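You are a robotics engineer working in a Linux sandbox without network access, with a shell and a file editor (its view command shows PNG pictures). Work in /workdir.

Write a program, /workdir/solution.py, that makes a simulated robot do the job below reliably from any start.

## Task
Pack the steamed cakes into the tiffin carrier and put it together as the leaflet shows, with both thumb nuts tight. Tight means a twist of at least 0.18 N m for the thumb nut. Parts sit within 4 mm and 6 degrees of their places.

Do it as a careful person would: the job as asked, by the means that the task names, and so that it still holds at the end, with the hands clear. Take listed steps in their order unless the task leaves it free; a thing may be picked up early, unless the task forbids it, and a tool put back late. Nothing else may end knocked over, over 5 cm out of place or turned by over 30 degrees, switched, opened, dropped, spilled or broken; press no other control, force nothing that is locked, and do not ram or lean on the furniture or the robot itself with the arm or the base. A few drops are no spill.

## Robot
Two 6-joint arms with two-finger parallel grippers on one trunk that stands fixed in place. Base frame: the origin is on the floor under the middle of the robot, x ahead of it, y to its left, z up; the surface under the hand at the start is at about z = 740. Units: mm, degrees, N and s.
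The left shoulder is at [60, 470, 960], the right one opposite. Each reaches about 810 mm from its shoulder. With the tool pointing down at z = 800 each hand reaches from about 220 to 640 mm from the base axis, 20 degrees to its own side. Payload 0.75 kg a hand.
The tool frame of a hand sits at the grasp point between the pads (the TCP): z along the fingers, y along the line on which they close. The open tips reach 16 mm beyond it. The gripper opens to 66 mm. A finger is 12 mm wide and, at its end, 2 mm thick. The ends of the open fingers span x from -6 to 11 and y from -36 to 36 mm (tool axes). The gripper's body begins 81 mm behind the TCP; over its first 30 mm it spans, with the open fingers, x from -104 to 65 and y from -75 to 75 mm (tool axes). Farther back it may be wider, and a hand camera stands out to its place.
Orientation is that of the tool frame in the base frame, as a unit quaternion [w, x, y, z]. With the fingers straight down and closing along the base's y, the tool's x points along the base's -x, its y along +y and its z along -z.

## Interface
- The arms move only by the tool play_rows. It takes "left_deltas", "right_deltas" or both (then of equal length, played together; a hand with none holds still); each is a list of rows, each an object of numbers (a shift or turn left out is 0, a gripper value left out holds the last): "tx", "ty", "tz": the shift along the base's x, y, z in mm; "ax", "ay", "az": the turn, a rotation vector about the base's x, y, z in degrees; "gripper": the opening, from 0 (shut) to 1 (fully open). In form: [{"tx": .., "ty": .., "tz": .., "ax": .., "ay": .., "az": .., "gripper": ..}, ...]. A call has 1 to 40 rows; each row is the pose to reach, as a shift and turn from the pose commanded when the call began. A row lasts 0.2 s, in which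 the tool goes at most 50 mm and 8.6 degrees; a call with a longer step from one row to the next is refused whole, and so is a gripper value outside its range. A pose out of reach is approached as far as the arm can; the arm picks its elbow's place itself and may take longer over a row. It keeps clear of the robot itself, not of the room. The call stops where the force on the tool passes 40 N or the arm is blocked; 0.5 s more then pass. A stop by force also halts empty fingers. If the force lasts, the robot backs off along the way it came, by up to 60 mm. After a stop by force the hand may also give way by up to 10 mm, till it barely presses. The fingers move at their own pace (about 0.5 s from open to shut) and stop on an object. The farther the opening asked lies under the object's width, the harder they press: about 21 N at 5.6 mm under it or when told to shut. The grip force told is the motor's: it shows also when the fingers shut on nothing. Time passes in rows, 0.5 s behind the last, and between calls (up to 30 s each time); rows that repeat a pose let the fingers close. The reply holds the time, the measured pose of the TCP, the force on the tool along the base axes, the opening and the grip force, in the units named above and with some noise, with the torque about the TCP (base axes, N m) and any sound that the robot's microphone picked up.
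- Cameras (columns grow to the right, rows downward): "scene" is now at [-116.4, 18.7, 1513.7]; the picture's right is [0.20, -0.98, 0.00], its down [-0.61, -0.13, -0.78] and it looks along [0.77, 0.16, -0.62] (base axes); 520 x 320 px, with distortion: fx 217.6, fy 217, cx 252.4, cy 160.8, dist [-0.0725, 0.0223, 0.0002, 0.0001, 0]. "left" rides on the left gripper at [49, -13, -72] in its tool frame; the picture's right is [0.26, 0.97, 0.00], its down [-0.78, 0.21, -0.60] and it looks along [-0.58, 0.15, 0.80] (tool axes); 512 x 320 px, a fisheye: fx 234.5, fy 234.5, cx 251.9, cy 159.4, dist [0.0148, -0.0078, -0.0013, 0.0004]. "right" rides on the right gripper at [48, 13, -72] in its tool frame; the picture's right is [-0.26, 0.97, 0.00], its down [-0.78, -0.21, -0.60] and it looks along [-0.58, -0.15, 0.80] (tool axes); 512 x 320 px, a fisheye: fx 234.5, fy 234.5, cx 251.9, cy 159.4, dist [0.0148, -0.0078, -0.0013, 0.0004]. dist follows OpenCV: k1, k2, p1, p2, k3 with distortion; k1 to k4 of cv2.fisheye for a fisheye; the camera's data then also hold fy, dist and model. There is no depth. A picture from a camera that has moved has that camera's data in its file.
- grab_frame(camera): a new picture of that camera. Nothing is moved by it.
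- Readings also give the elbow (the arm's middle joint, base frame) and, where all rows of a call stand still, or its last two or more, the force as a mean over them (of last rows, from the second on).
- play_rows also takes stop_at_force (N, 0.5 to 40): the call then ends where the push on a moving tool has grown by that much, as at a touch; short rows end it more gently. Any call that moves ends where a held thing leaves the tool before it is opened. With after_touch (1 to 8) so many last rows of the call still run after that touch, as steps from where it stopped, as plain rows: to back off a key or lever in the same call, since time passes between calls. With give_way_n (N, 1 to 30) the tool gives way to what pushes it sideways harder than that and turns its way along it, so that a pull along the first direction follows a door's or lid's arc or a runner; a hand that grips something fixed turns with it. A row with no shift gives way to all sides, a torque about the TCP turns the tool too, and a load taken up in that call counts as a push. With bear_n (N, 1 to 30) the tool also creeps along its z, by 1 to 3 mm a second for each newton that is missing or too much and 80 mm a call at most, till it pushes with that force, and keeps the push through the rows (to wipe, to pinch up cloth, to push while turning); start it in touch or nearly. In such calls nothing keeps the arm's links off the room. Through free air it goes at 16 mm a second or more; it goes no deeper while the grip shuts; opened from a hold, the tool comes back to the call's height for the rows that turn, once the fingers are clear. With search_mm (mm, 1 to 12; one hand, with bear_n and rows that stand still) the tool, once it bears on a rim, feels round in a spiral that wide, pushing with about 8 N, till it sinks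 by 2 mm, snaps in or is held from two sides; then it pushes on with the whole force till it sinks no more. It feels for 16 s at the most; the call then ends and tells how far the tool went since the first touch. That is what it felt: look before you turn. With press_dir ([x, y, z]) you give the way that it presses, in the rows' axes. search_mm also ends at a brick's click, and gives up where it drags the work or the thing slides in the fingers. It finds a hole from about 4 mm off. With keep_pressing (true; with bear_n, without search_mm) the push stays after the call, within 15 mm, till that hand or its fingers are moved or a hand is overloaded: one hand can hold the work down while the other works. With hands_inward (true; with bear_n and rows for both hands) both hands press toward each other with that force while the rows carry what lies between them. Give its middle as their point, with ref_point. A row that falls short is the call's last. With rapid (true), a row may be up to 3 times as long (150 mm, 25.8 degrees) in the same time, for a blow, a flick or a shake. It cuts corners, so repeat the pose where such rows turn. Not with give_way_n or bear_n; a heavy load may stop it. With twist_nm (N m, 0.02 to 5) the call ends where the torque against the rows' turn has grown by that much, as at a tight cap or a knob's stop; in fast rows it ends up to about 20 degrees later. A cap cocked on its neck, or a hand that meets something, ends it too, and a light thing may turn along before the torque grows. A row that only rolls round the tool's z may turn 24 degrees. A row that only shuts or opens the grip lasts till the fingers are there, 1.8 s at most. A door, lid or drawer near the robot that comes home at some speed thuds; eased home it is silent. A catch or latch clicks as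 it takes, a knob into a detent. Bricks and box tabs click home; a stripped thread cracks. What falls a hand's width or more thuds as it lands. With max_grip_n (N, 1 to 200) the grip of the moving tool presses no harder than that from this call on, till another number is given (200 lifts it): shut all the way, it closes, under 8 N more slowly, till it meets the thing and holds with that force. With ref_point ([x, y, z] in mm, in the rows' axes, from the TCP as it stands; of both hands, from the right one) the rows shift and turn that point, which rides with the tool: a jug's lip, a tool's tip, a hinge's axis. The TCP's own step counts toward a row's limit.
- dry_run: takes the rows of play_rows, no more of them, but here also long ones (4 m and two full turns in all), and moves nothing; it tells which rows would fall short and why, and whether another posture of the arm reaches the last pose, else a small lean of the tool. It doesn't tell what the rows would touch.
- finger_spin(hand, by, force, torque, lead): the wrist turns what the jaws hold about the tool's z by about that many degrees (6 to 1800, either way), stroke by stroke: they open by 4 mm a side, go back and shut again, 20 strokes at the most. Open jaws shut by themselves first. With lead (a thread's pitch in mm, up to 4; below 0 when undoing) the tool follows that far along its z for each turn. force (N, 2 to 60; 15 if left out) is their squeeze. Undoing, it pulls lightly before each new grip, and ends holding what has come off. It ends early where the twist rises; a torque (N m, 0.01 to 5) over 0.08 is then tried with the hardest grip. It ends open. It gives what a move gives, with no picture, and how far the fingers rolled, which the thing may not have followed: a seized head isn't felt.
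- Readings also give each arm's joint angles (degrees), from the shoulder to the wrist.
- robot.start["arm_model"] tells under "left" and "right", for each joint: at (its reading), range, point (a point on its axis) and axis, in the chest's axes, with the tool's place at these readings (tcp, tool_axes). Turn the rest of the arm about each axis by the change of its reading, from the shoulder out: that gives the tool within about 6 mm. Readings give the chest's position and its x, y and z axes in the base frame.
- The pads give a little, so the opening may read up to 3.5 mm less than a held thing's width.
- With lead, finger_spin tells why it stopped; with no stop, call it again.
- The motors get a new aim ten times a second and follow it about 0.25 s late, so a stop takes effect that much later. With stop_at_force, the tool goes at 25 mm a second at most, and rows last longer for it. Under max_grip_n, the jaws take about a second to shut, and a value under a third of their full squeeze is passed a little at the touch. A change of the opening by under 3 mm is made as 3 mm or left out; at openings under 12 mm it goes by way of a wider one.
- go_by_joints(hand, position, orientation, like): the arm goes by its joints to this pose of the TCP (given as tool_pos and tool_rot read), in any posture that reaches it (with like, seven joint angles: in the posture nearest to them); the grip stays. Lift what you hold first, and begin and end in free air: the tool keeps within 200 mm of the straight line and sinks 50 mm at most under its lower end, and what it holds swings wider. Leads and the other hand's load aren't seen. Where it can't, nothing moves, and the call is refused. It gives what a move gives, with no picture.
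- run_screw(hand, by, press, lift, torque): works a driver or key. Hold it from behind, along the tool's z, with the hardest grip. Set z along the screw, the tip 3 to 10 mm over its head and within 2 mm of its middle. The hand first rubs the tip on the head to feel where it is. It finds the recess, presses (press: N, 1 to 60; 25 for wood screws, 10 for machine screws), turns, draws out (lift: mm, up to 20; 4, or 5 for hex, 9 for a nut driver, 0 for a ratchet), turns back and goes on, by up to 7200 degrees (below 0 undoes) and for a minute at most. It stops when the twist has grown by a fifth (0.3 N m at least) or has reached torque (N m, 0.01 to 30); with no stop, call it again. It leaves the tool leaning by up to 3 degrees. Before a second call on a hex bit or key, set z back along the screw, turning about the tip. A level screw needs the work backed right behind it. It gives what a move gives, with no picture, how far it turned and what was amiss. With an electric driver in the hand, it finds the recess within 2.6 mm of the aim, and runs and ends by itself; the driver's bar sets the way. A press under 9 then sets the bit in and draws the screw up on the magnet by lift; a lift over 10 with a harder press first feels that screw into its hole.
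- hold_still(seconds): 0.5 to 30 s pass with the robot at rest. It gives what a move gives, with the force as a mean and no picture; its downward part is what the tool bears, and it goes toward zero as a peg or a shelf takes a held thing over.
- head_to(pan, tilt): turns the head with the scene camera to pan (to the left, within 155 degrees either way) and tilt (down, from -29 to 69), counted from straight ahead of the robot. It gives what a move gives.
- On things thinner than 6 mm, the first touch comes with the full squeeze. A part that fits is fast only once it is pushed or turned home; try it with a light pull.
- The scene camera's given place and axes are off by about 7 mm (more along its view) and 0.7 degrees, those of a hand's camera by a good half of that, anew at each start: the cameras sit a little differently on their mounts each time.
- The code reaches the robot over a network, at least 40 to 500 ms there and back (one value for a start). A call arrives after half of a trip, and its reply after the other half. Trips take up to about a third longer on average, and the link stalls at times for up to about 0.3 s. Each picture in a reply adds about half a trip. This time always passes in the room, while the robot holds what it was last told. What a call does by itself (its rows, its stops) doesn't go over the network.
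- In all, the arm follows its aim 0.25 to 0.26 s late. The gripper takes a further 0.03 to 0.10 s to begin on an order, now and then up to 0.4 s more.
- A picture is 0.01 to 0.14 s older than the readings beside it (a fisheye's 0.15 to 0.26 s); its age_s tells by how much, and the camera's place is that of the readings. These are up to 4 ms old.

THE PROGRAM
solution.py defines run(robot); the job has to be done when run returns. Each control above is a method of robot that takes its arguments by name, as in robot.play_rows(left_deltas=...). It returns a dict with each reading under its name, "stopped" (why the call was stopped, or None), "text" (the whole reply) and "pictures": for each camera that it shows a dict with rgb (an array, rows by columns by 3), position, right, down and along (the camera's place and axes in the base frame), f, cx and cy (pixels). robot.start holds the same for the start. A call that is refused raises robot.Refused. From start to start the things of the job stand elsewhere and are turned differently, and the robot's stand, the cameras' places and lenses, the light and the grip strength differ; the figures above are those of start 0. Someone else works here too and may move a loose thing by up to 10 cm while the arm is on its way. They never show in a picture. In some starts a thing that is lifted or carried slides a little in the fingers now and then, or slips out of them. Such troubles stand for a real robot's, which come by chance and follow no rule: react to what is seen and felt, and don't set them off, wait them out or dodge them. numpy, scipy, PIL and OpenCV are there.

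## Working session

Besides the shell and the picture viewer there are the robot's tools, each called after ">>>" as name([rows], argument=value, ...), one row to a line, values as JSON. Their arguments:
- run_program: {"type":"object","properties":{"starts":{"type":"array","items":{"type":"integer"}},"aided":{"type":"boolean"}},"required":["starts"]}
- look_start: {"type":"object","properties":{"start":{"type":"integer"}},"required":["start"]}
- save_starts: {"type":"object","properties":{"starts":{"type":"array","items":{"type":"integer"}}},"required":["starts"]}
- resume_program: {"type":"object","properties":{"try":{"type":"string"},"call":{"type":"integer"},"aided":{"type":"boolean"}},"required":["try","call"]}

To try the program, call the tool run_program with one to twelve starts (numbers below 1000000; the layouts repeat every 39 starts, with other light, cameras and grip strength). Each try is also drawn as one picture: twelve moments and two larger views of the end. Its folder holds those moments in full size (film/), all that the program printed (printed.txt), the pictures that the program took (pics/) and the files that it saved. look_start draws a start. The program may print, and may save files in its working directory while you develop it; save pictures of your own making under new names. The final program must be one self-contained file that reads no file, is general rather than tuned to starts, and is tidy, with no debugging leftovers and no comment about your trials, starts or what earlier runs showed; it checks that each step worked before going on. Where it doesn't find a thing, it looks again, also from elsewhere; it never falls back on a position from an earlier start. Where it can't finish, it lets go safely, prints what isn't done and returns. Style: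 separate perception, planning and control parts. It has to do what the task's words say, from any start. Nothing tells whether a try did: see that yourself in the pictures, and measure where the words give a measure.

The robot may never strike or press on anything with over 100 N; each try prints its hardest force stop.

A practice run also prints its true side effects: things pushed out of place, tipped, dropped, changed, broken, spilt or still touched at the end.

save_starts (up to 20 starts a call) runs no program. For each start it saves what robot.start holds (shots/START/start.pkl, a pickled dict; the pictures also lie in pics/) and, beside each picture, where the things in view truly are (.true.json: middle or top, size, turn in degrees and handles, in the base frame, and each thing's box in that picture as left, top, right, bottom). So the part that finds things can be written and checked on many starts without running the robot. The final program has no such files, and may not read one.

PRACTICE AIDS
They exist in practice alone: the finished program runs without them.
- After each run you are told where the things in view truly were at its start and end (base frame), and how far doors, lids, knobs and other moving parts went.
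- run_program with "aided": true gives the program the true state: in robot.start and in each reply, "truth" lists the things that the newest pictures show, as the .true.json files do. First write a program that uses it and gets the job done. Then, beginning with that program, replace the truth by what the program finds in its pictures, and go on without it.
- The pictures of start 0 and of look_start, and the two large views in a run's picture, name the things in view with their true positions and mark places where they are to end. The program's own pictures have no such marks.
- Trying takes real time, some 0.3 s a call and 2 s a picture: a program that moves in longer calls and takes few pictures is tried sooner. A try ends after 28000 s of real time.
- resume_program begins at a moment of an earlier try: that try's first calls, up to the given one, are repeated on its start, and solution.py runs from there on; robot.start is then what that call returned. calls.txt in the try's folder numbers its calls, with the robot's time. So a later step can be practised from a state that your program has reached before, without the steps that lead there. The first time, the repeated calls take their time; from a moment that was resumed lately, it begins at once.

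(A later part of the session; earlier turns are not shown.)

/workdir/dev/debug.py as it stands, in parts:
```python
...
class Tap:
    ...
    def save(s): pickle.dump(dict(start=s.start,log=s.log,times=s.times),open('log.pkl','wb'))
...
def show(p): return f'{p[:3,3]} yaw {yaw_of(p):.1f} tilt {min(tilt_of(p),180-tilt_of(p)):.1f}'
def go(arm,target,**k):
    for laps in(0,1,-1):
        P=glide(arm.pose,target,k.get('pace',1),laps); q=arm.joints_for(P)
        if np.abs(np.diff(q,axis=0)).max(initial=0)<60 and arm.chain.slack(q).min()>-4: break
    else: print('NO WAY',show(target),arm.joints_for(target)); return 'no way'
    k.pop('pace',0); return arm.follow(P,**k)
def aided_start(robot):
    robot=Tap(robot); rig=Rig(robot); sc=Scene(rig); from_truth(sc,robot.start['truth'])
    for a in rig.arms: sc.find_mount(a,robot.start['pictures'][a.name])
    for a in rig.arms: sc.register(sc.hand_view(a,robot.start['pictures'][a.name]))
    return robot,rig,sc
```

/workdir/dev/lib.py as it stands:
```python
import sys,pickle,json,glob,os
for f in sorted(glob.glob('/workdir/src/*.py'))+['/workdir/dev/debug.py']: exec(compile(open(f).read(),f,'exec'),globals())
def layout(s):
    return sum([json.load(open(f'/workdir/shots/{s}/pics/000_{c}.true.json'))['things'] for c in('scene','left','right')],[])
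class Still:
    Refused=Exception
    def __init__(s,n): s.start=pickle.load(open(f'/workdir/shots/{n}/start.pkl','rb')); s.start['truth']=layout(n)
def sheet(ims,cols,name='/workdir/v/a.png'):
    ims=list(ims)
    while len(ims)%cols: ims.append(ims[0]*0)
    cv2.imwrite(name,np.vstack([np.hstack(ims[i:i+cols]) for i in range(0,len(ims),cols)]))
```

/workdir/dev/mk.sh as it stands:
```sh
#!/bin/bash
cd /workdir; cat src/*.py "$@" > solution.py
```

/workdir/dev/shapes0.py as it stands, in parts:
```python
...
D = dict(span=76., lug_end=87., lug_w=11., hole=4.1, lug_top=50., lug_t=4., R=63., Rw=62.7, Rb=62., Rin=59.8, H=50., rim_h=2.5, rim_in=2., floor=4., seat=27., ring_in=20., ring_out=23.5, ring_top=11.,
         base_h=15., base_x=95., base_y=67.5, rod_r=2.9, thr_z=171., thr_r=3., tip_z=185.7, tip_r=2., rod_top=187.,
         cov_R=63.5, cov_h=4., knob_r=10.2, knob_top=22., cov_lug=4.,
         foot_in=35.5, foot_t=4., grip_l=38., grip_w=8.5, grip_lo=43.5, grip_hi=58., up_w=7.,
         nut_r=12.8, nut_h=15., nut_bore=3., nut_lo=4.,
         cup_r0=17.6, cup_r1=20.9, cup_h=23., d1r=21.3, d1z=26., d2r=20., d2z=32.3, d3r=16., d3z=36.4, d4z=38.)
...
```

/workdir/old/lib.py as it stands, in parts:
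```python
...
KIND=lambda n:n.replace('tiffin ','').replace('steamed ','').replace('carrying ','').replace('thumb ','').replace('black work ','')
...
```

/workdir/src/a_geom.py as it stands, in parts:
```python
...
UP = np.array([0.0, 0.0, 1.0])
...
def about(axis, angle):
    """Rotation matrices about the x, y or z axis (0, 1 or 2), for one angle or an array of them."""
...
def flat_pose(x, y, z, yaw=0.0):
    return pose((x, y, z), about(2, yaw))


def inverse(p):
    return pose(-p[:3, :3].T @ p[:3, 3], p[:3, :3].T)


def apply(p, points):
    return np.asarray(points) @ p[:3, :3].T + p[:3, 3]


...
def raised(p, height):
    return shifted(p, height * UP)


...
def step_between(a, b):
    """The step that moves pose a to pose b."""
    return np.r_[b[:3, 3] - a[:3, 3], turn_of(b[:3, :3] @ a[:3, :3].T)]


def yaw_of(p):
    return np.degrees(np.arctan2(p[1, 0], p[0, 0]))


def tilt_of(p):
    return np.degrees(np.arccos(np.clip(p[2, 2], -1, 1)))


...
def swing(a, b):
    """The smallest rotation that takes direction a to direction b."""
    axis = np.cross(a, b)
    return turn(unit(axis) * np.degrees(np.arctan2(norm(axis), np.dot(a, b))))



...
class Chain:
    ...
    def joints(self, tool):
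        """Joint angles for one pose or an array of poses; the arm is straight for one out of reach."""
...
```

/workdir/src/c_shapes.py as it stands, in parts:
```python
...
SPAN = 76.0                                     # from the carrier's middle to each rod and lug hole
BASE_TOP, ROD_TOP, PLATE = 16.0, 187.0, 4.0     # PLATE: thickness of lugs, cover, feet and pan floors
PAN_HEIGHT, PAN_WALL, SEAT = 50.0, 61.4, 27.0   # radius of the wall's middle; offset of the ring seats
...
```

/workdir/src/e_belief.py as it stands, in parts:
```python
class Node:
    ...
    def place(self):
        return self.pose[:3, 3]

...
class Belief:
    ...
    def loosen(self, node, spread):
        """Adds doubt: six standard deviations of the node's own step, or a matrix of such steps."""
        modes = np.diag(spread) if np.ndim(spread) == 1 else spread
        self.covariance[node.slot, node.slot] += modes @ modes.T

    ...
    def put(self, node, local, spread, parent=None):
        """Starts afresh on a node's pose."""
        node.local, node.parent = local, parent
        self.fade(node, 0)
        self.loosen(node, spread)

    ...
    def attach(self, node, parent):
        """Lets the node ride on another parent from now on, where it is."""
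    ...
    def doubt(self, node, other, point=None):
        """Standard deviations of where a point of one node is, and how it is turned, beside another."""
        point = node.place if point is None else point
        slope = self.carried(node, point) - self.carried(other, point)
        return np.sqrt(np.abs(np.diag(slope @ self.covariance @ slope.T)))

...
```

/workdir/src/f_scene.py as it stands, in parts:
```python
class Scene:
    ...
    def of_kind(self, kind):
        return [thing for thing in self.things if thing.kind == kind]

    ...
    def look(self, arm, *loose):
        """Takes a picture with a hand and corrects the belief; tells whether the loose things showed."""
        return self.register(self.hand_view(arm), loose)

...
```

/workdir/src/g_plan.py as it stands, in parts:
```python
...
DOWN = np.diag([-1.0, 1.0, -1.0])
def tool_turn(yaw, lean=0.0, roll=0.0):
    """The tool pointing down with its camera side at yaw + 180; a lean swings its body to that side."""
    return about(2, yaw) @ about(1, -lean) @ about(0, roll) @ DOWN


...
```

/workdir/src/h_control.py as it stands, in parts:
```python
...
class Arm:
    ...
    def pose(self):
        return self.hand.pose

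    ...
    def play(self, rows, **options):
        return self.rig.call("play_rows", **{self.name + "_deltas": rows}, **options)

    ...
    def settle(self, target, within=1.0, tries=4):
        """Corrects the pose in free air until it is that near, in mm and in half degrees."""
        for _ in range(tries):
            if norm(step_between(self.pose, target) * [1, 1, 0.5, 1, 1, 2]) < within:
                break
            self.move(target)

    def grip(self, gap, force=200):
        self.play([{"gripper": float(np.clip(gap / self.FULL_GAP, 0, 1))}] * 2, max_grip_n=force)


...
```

View /workdir/start0/pics/000_scene.png

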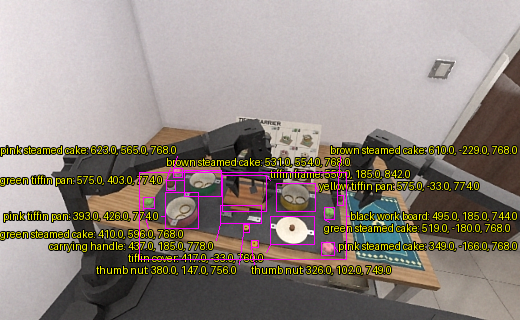

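View /workdir/v/m0.png

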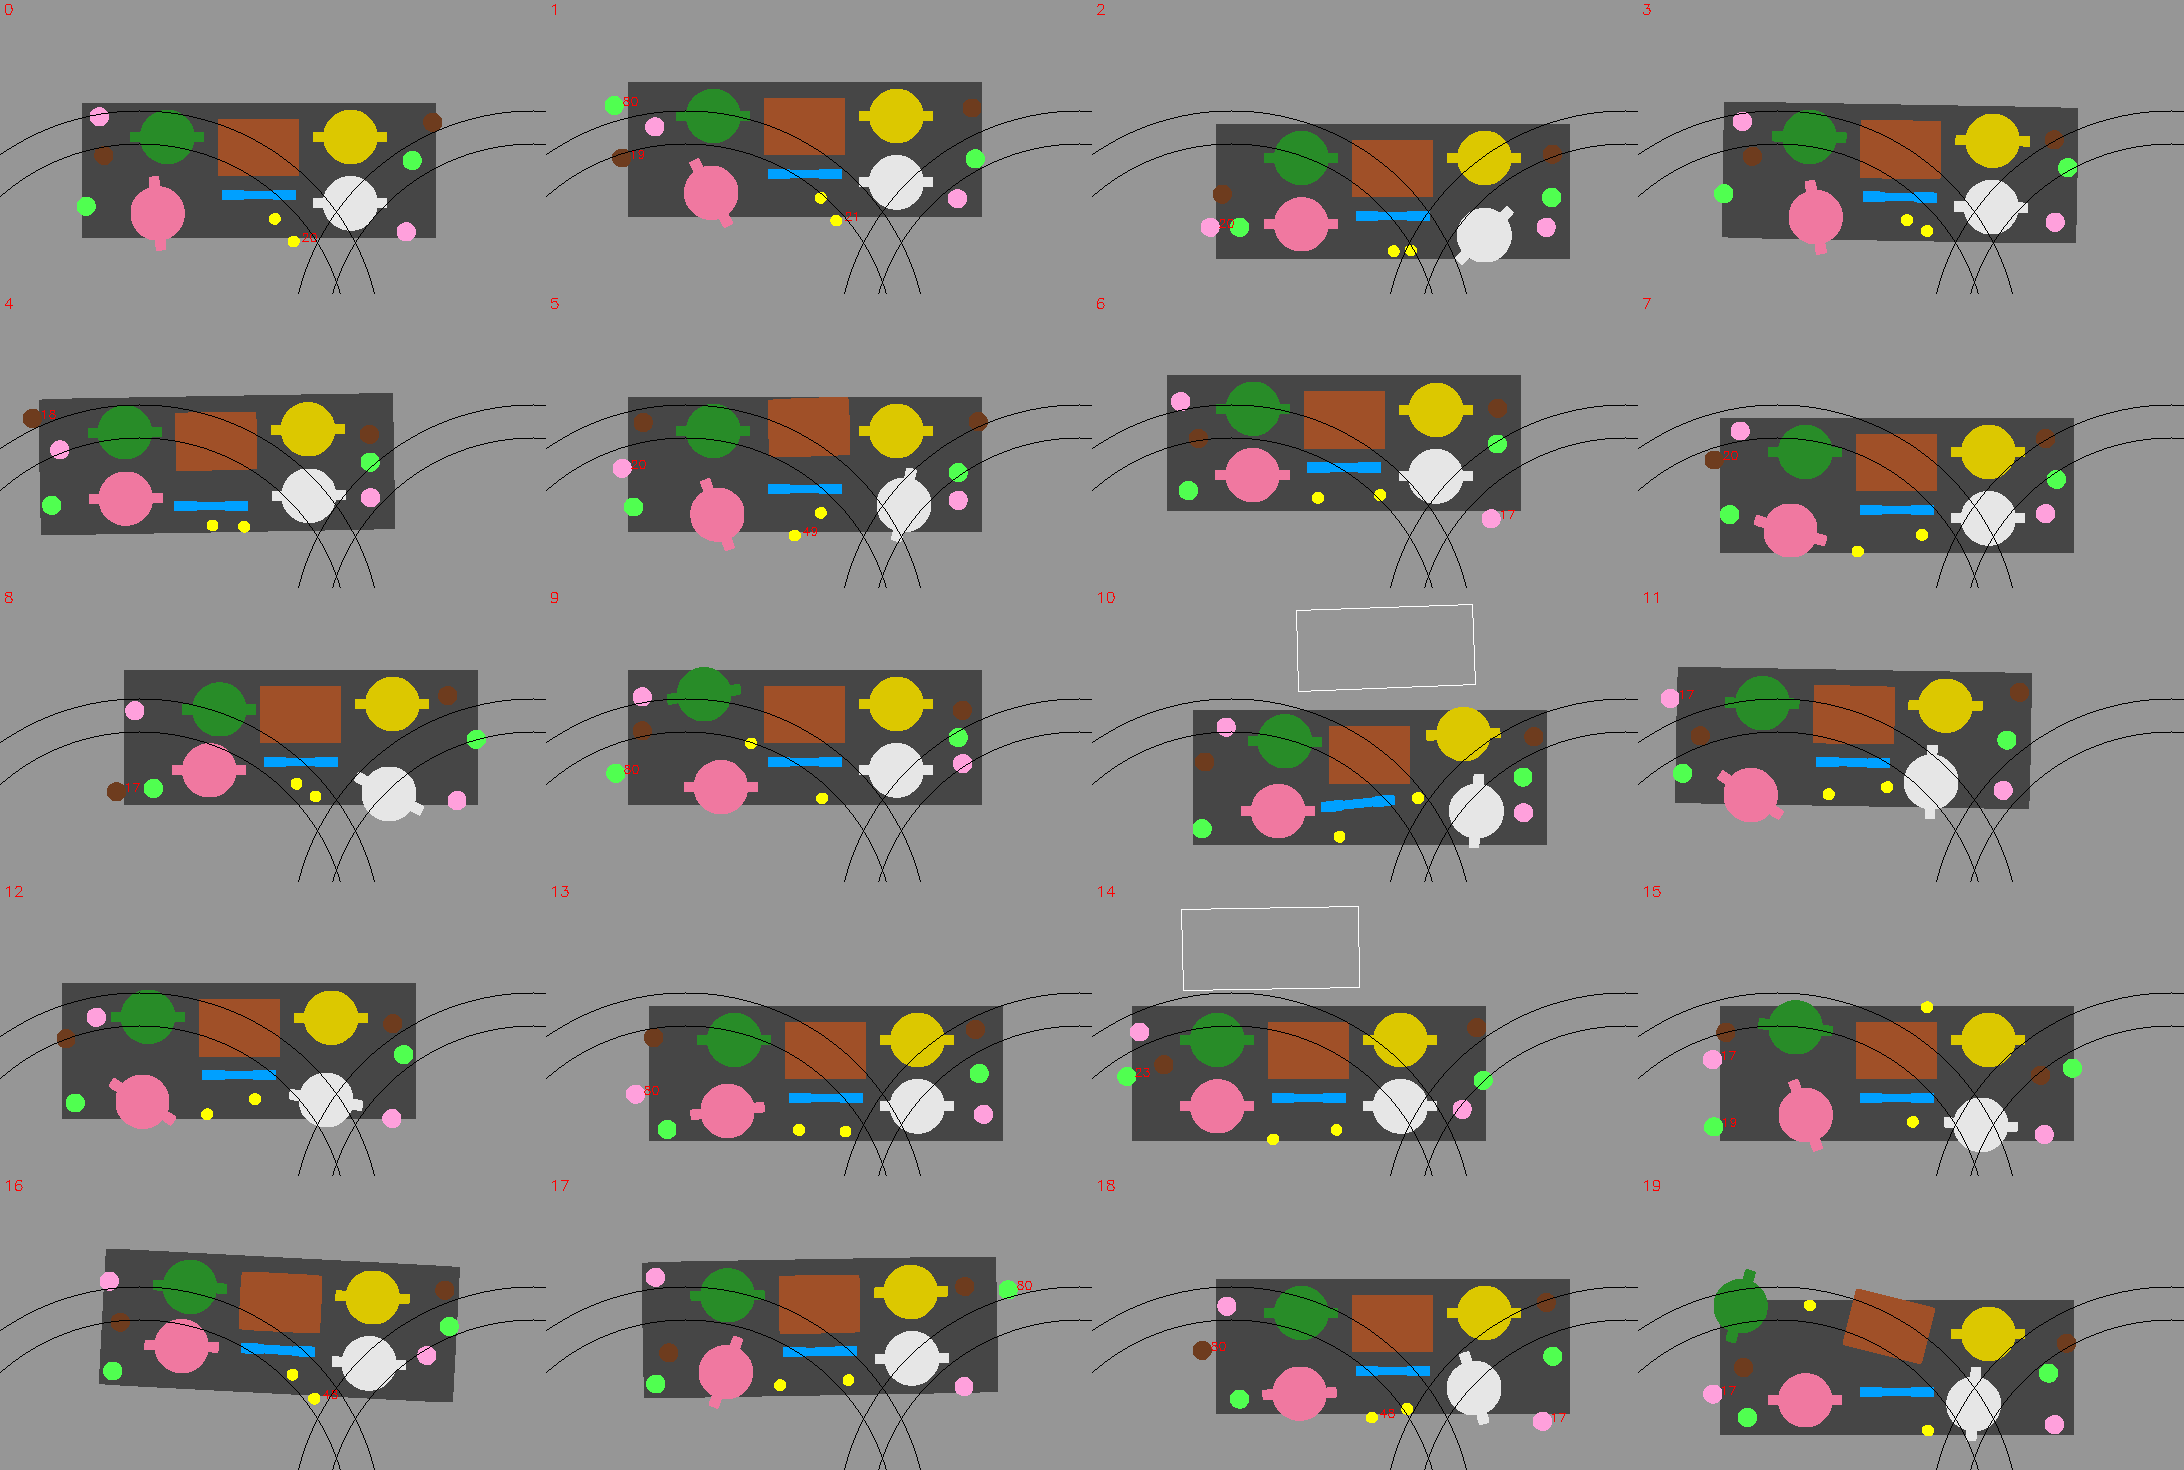

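View /workdir/v/m1.png

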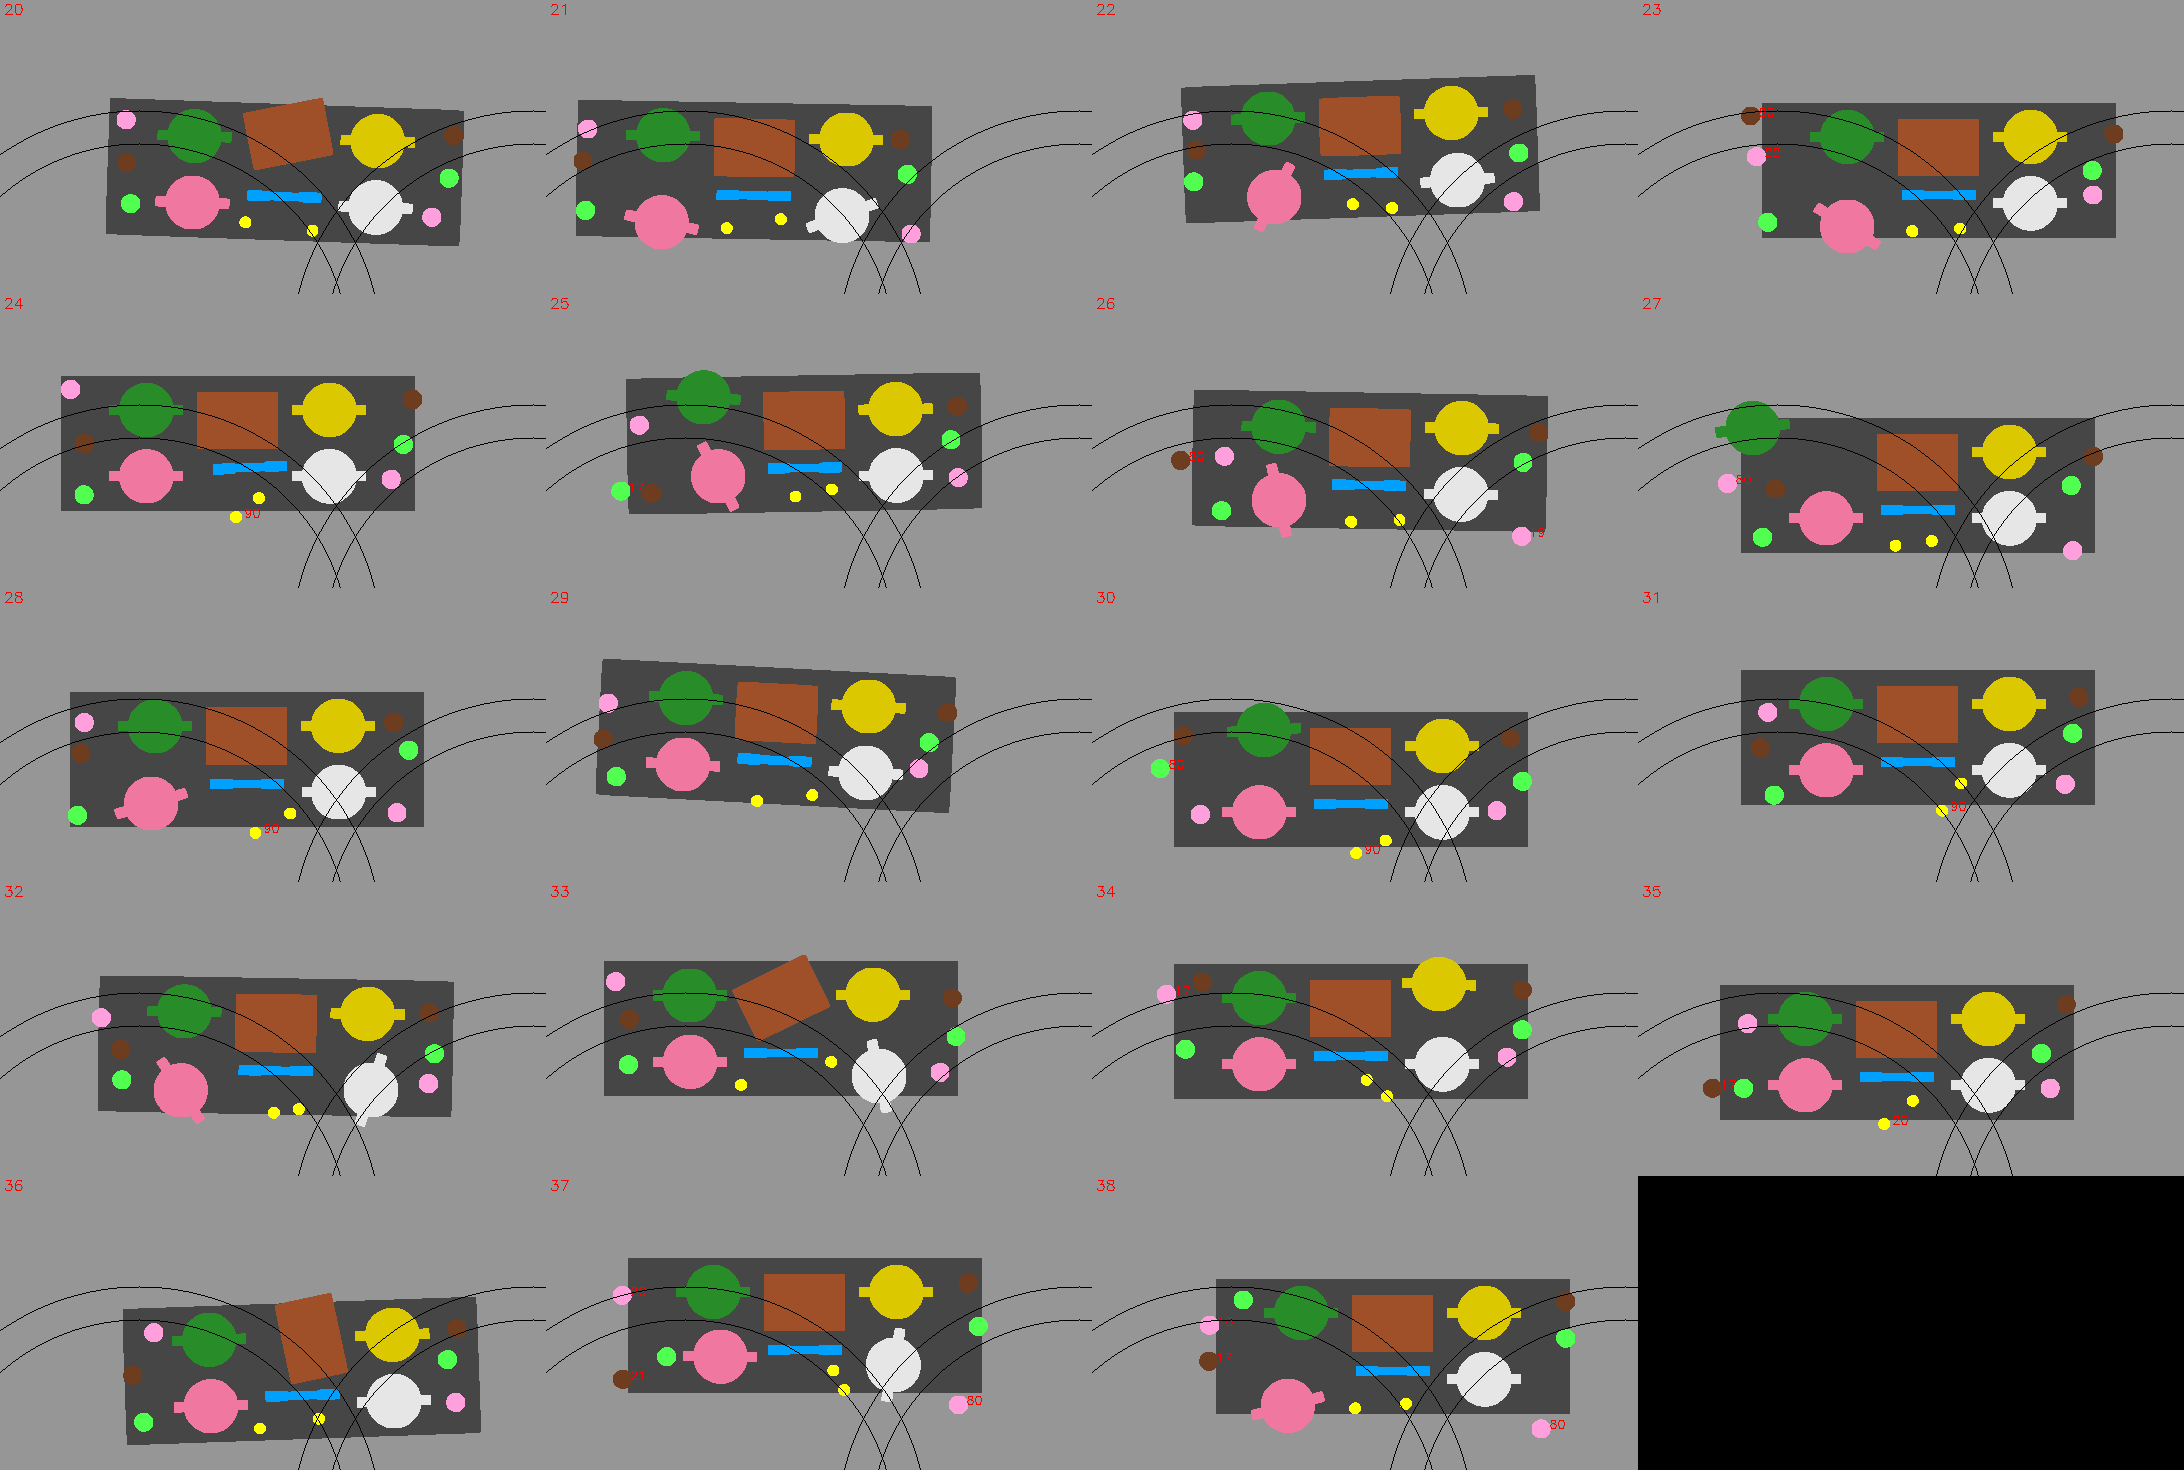

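```bash
cd /workdir && cat shots/0/pics/000_scene.true.json | head -c 5000; ls runs runs/009*; cat runs/009*/printed.txt
```

```text
{"time_s": 0.0, "things": [{"name": "tiffin frame", "centre": [550.0, 185.0, 842.0], "size": [190.0, 135.0, 187.0], "yaw": -90.0, "tilt": 0, "foot_top_z": [749.0, 936.0], "box": [222, 175, 266, 211]}, {"name": "green tiffin pan", "centre": [575.0, 403.0, 774.0], "size": [174.0, 126.0, 50.0], "yaw": -90.0, "tilt": 0, "foot_top_z": [749.0, 799.0], "box": [184, 170, 221, 196]}, {"name": "green steamed cake", "centre": [410.0, 596.0, 768.0], "size": [42.0, 42.0, 38.0], "yaw": 114.0, "tilt": 0, "foot_top_z": [749.0, 787.0], "box": [143, 197, 154, 208]}, {"name": "green steamed cake", "centre": [519.0, -180.0, 768.0], "size": [42.0, 42.0, 38.0], "yaw": -94.0, "tilt": 0, "foot_top_z": [749.0, 787.0], "box": [324, 207, 334, 219]}, {"name": "yellow tiffin pan", "centre": [575.0, -33.0, 774.0], "size": [174.0, 126.0, 50.0], "yaw": -90.0, "tilt": 0, "foot_top_z": [749.0, 799.0], "box": [276, 183, 315, 211]}, {"name": "brown steamed cake", "centre": [531.0, 554.0, 768.0], "size": [42.0, 42.0, 38.0], "yaw": -176.0, "tilt": 0, "foot_top_z": [749.0, 787.0], "box": [166, 180, 175, 190]}, {"name": "brown steamed cake", "centre": [610.0, -229.0, 768.0], "size": [42.0, 42.0, 38.0], "yaw": 92.0, "tilt": 0, "foot_top_z": [749.0, 787.0], "box": [337, 195, 343, 205]}, {"name": "pink tiffin pan", "centre": [393.0, 426.0, 774.0], "size": [174.0, 126.0, 50.0], "yaw": 6.0, "tilt": 0, "foot_top_z": [749.0, 799.0], "box": [165, 192, 198, 228]}, {"name": "pink steamed cake", "centre": [623.0, 565.0, 768.0], "size": [42.0, 42.0, 38.0], "yaw": -167.0, "tilt": 0, "foot_top_z": [749.0, 787.0], "box": [173, 168, 182, 177]}, {"name": "pink steamed cake", "centre": [349.0, -166.0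, 768.0], "size": [42.0, 42.0, 38.0], "yaw": 43.0, "tilt": 0, "foot_top_z": [749.0, 787.0], "box": [321, 242, 334, 255]}, {"name": "tiffin cover", "centre": [417.0, -33.0, 760.0], "size": [174.0, 127.0, 22.0], "yaw": -90.0, "tilt": 0, "foot_top_z": [749.0, 771.0], "box": [270, 216, 314, 244]}, {"name": "carrying handle", "centre": [437.0, 185.0, 778.0], "size": [174.0, 22.0, 58.0], "yaw": -90.0, "tilt": 0, "foot_top_z": [749.0, 807.0], "box": [220, 205, 261, 223]}, {"name": "thumb nut", "centre": [326.0, 102.0, 749.0], "size": [26.0, 26.0, 15.0], "yaw": 25.0, "tilt": 20, "foot_top_z": [736.0, 762.0], "box": [251, 240, 258, 247]}, {"name": "thumb nut", "centre": [380.0, 147.0, 756.0], "size": [26.0, 26.0, 15.0], "yaw": -90.0, "tilt": 0, "foot_top_z": [749.0, 764.0], "box": [243, 224, 249, 232]}, {"name": "black work board", "centre": [495.0, 185.0, 744.0], "size": [840.0, 320.0, 9.0], "yaw": -90.0, "tilt": 0, "foot_top_z": [740.0, 749.0], "box": [139, 172, 346, 259]}]}runs:
002_start1
004_start0
005_start15
006_start15
007_start15
008_start14
009_start14

runs/009_start14:
calls.txt
film
film.png
log.pkl
o0000.jpg
o0003.jpg
o0005.jpg
o0008.jpg
o0014.jpg
o0022.jpg
o0028.jpg
o0031.jpg
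o0033.jpg
o0035.jpg
o0037.jpg
o0047.jpg
pics
printed.txt
solution.py
  [0] look 0.4s [] 
  [0] look 0.3s [] 
  [3] look 0.2s [] 
  [5] look 0.5s [] BAD [('green cake', 42, 0.33)]
  [8] look 0.2s [('nut', 90, 0.97)] BAD [('board', 312, 0.48)]
err [ 0.2 -1.   0.5 -0.1  0.1 -0.2]
gap 24.6
  [14] look 0.3s [('nut', 61, 1.0)] BAD [('board', 299, 0.34)]
in hand [ 0.5  0.2 19.4] [  0.   -0.3 -57. ]
  [22] look 0.2s [('nut', 55, 0.85)] 
nut [ 0.5  1.6 10.7] [0.4 0.3 0.4] tilt 0.2 [4.0, -1.2, 0.7] 24.6
  [28] look 0.2s [('nut', 61, 0.97)] 
nut [-1.8 -1.1  1.8] [0.3 0.2 0.3] tilt 0.4 [-4.8, 1.3, -2.1] 24.6
nut [0.4 0.3 2.8] [0.3 0.3 0.3] tilt 0.3 [-2.0, 0.7, -2.6] 24.6
  [31] look 0.2s [('nut', 61, 0.9)] 
nut [ 1.  -0.3 -0.9] [0.4 0.3 0.4] tilt 0.7 [1.8, 0.3, 1.3] 24.6
time_s: 64.3 | left_tool_pos: [501.9, 361.4, 946.2] | left_tool_rot: [-0.006, 0.557, 0.83, -0.002] | left_ft_force: [-2.9, 0.4, -0.9] | left_mean force: [-4.18, 0.97, -1.02] | left_torque: [0.08, 0.03, 0.09] | left_finger_gap: 39.7 | left_grip_force: 0.0 | fingers rolled: 180.0 | strokes: 3
  [33] look 0.2s [('nut', 104, 0.75)] 
nut [ 0.6 -0.4 -5.6] [0.3 0.4 0.6] tilt 0.7 [-2.9, 0.4, -0.9] 39.7
time_s: 130.0 | left_tool_pos: [501.1, 362.0, 939.2] | left_tool_rot: [-0.007, 0.819, 0.573, -0.007] | left_ft_force: [-0.6, 0.0, 1.5] | left_mean force: [-0.22, -0.28, 1.55] | left_torque: [-0.03, 0.09, 0.02] | left_finger_gap: 65.9 | left_grip_force: 0.1 | fingers rolled: 341.0 | strokes: 5
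  [35] look 0.4s [('nut', 105, 0.92)] BAD [('green cake', 43, 0.3)]
nut [ 0.4  1.4 -7.8] [0.2 0.4 0.4] tilt 1.4 [-0.6, 0.0, 1.5] 65.9
  [37] look 0.3s [('nut', 98, 1.0)] BAD [('green cake', 43, 0.35)]
nut [ 0.5  1.7 -7.7] [0.2 0.3 0.4] tilt 1.2 [8.6, -2.0, -0.9] 65.9
press [0.4 0.5 4.5] [-7.2, 3.5, 15.3]
press [1.2 0.5 4.3] [-10.1, 4.6, 23.7]
drag [0.  0.5 4.9] [3.3, -0.6, 15.6]
drag [-5.2  0.5  5.4] [6.9, -0.8, 11.7]
  [47] look 0.4s [('frame', 310, 0.59)] BAD [('green pan', 29, 0.45)]
[500.9 287.5 749. ] yaw -90.9 tilt 0.0
real 185.24124002456665
```

```bash
cd /workdir && cat > dev/x4.py <<'EOF'
def run(robot):
    t0=time.time(); print('wall start',t0%10000); robot,rig,sc=aided_start(robot); L,R=rig.arms
    b=sc.of_kind('board')[0].place; print('board',b)
    go(R,pose((300,-300,1000),tool_turn(0)))
    try:
        if abs(b[1]-B27[1])<3: frame_test(robot,rig,sc,L,R)
        elif abs(b[1]-B14[1])<3: cake_test(robot,rig,sc,L,R)
        else: nut_test(robot,rig,sc,L,R)
    finally: robot.save(); print('real',time.time()-t0,'robot',rig.reply['time_s'],'wall end',time.time()%10000)
def brief(r): return ' | '.join(l for l in r['text'].split('\n') if not l.startswith(('right_','chest','head','left_elbow','left_joint','truth')))[:500]
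def tr(robot,k): return [(t['centre'],t['yaw'],t['tilt']) for t in robot.truth if KIND(t['name'])==k]
def frame_test(robot,rig,sc,L,R):
    fr=sc.of_kind('frame')[0]
    for p,y,l in(((330,250,1030),0,-10),((400,330,1030),-60,-20)):
        go(L,pose(p,tool_turn(y,l))); sc.look(L)
    s=1 if apply(fr.pose,[SPAN,0,0])[1]>fr.place[1] else -1
    G=lambda:pose(apply(fr.pose,[s*SPAN,0,ROD_TOP-16]),tool_turn(0,25))@pose([-2,0,0])
    go(L,raised(G(),50),gap=30); sc.look(L); t=G(); go(L,t,pace=.4); L.settle(t,1.5)
    L.grip(0); print('gap',L.gap,rig.reply['left_grip_force']); sc.belief.attach(fr,L.hand)
    for dz in(12,20,20):
        go(L,raised(L.pose,dz),pace=.3); sc.belief.loosen(fr,[2,2,2,2,2,2]); sc.look(L,fr); print(show(fr.pose),'hand',show(L.pose),rig.reply['left_ft_force'],rig.reply['left_torque'],L.gap,tr(robot,'frame'))
    c=pose(fr.place); D=pose([-20,120,0])@c@flat_pose(0,0,0,15)@inverse(c)
    go(L,D@L.pose,pace=.5); sc.belief.loosen(fr,[2,2,2,2,2,2]); sc.look(L,fr); print(show(fr.pose),tr(robot,'frame'))
    go(L,raised(L.pose,749-fr.place[2]-4),pace=.3); print(rig.reply['left_ft_force']); L.grip(30); sc.belief.attach(fr,None)
    sc.belief.put(fr,flat_pose(*fr.place[:2],749,yaw_of(fr.pose)),[5,5,0,0,0,4])
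    go(L,raised(L.pose,50)); sc.look(L,fr); print(show(fr.pose),tr(robot,'frame'))
def cake_test(robot,rig,sc,L,R):
    pan=sc.of_kind('pink pan')[0]; cake=max(sc.of_kind('brown cake'),key=lambda n:n.place[1])
    for p,y,l in(((330,430,1000),0,0),((400,520,1000),60,-10)):
        go(L,pose(p,tool_turn(y,l))); sc.look(L)
    G=lambda:pose(cake.place+[0,0,26],tool_turn(70))@pose([-2,0,0])
    go(L,raised(G(),50),gap=60); sc.belief.loosen(cake,[3,3,0,0,0,0]); sc.look(L,cake)
    t=G(); go(L,t,pace=.4); L.settle(t,1.5); print('err',step_between(t,L.pose))
    L.grip(0,4); print(brief(rig.reply)); sc.belief.attach(cake,L.hand)
    go(L,raised(L.pose,80)); sc.belief.loosen(cake,[1.5,1.5,1.5,2,2,0]); sc.look(L,cake); print('in hand',cake.local[:3,3],cake.local[:3,2]*57,brief(rig.reply))
    def goal(z):
        p=pose(apply(pan.pose,[-SEAT,0,PLATE+z]),about(2,70-yaw_of(L.pose@DOWN4))@swing(cake.pose[:3,2],UP)@cake.pose[:3,:3]); return p@inverse(cake.local)
    def report(): print('cake',cake.place-apply(pan.pose,[-SEAT,0,PLATE]),sc.belief.doubt(cake,pan)[:3],'tilt',round(tilt_of(cake.pose),1),rig.reply['left_ft_force'],L.gap)
    go(L,goal(65)); sc.look(L,cake); report()
    t=goal(14); go(L,t,pace=.5); L.settle(t,1); sc.look(L,cake); report()
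    go(L,goal(1),pace=.2); sc.look(L,cake); report()
    L.grip(L.gap+9,4); sc.belief.attach(cake,pan); print(brief(rig.reply))
    go(L,raised(L.pose,60)); sc.belief.loosen(cake,[2,2,2,2,2,0]); sc.look(L,cake); report(); print(tr(robot,'brown cake'),tr(robot,'pink pan'))
DOWN4=pose((0,0,0),DOWN)
def nut_test(robot,rig,sc,L,R):
    fr=sc.of_kind('frame')[0]; nut=max(sc.of_kind('nut'),key=lambda n:n.place[1])
    for p,y,l in(((330,330,1000),0,0),((420,400,1000),-60,-10)):
        t=pose(p,tool_turn(y,l)); go(L,t); sc.look(L)
    G=lambda:pose(nut.place+[0,0,22],tool_turn(0))
    go(L,raised(G(),150),gap=45); go(L,raised(G(),30)); sc.belief.loosen(nut,[3,3,0,0,0,0]); sc.look(L,nut)
    t=G(); go(L,t,pace=.4); L.settle(t,1.2); print('err',step_between(t,L.pose))
    L.grip(0); print('gap',L.gap); sc.belief.attach(nut,L.hand)
    go(L,raised(L.pose,220)); sc.belief.loosen(nut,[1.5,1.5,1.5,2,2,0]); sc.look(L,nut); print('in hand',nut.local[:3,3],nut.local[:3,2]*57)
    def goal(z):
        p=pose(apply(fr.pose,[-SPAN,0,ROD_TOP+z]),about(2,100-yaw_of(L.pose@DOWN4))@swing(nut.pose[:3,2],UP)@nut.pose[:3,:3]); return p@inverse(nut.local)
    def report(): print('nut',nut.place-apply(fr.pose,[-SPAN,0,ROD_TOP]),'tilt',round(tilt_of(nut.pose),1),rig.reply['left_ft_force'],rig.reply['left_torque'],L.gap,'j6',L.linkage.joints[5],'z',L.pose[2,3],'t',rig.reply['time_s'])
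    go(L,goal(20)); sc.look(L,nut)
    t=goal(5); go(L,t,pace=.5); L.settle(t,.8,4); sc.belief.loosen(nut,[.1,.1,.1,.2,.2,0]); sc.look(L,nut); report()
    L.settle(goal(3),.6,5); report()
    go(L,goal(-6),pace=.1); sc.belief.loosen(nut,[.5,.5,2,1,1,0]); sc.look(L,nut); report()
    sc.belief.attach(nut,fr)
    def roll(a,n,dz=0,**k):
        z=L.linkage.read[:3,2]
        return L.play([dict(ax=float(z[0]*a*i/n),ay=float(z[1]*a*i/n),az=float(z[2]*a*i/n)) for i in range(1,n+1)],**k)
    for i in range(6):
        r=roll(176,8,twist_nm=.15,bear_n=2); sc.belief.loosen(nut,[.3,.3,2,1,1,0]); sc.look(L,nut); report()
        if i==0: print(brief(r))
        L.grip(33); t=pose(nut.place+[0,0,22],about(2,yaw_of(L.pose@DOWN4))@DOWN); L.settle(t,1,1); roll(-176,8); print(L.pose[:3,3]-t[:3,3]); L.grip(0)
    L.grip(40); go(L,raised(L.pose,30)); sc.look(L,nut); report(); print(tr(robot,'nut'))
EOF
python - <<'EOF'
import sys; sys.path.insert(0,'dev')
from lib import *
for s in (27,14,21):
    L=layout(s); print(s,{(KIND(t['name']),tuple(t['centre'][:2])) for t in L})
EOF
```

```text
27 {('green cake', (445.0, -230.0)), ('frame', (500.0, 135.0)), ('prayer mat', (470.0, -445.0)), ('nut', (302.0, 188.0)), ('pink cake', (290.0, -234.0)), ('handle', (387.0, 135.0)), ('yellow pan', (525.0, -83.0)), ('nut', (313.0, 102.0)), ('board', (445.0, 135.0)), ('green cake', (322.0, 505.0)), ('green pan', (582.0, 528.0)), ('brown cake', (437.0, 474.0)), ('brown cake', (514.0, -283.0)), ('cover', (367.0, -83.0)), ('pink pan', (367.0, 353.0)), ('pink cake', (450.0, 588.0))}
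14 {('yellow pan', (525.0, 67.0)), ('nut', (288.0, 370.0)), ('board', (445.0, 285.0)), ('green cake', (429.0, -130.0)), ('pink pan', (367.0, 503.0)), ('handle', (387.0, 285.0)), ('nut', (311.0, 219.0)), ('green pan', (525.0, 503.0)), ('pink cake', (544.0, 688.0)), ('brown cake', (554.0, -115.0)), ('leaflet', (743.0, 376.0)), ('green cake', (438.0, 718.0)), ('brown cake', (466.0, 630.0)), ('frame', (500.0, 285.0)), ('pink cake', (360.0, -80.0)), ('cover', (367.0, 67.0))}
21 {('green pan', (579.0, 522.0)), ('handle', (436.0, 307.0)), ('brown cake', (569.0, -42.0)), ('nut', (379.0, 242.0)), ('pink cake', (344.0, -68.0)), ('green cake', (400.0, 707.0)), ('yellow pan', (569.0, 86.0)), ('pink cake', (594.0, 702.0)), ('cover', (388.0, 96.0)), ('pink pan', (372.0, 526.0)), ('green cake', (486.0, -59.0)), ('brown cake', (518.0, 713.0)), ('board', (494.0, 306.0)), ('nut', (358.0, 371.0)), ('frame', (549.0, 305.0))}
```

```bash
cd /workdir && sed -i 's/tool_turn(0,25))@pose(\[-2,0,0\])/tool_turn(180,-25))@pose([-2,0,0])/; s/((400,330,1030),-60,-20)/((420,280,1030),-140,-20)/' dev/x4.py && echo 'B27=(445,135); B14=(445,285)' >> dev/x4.py && dev/mk.sh dev/debug.py dev/x4.py
```

```text
(no output)
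```

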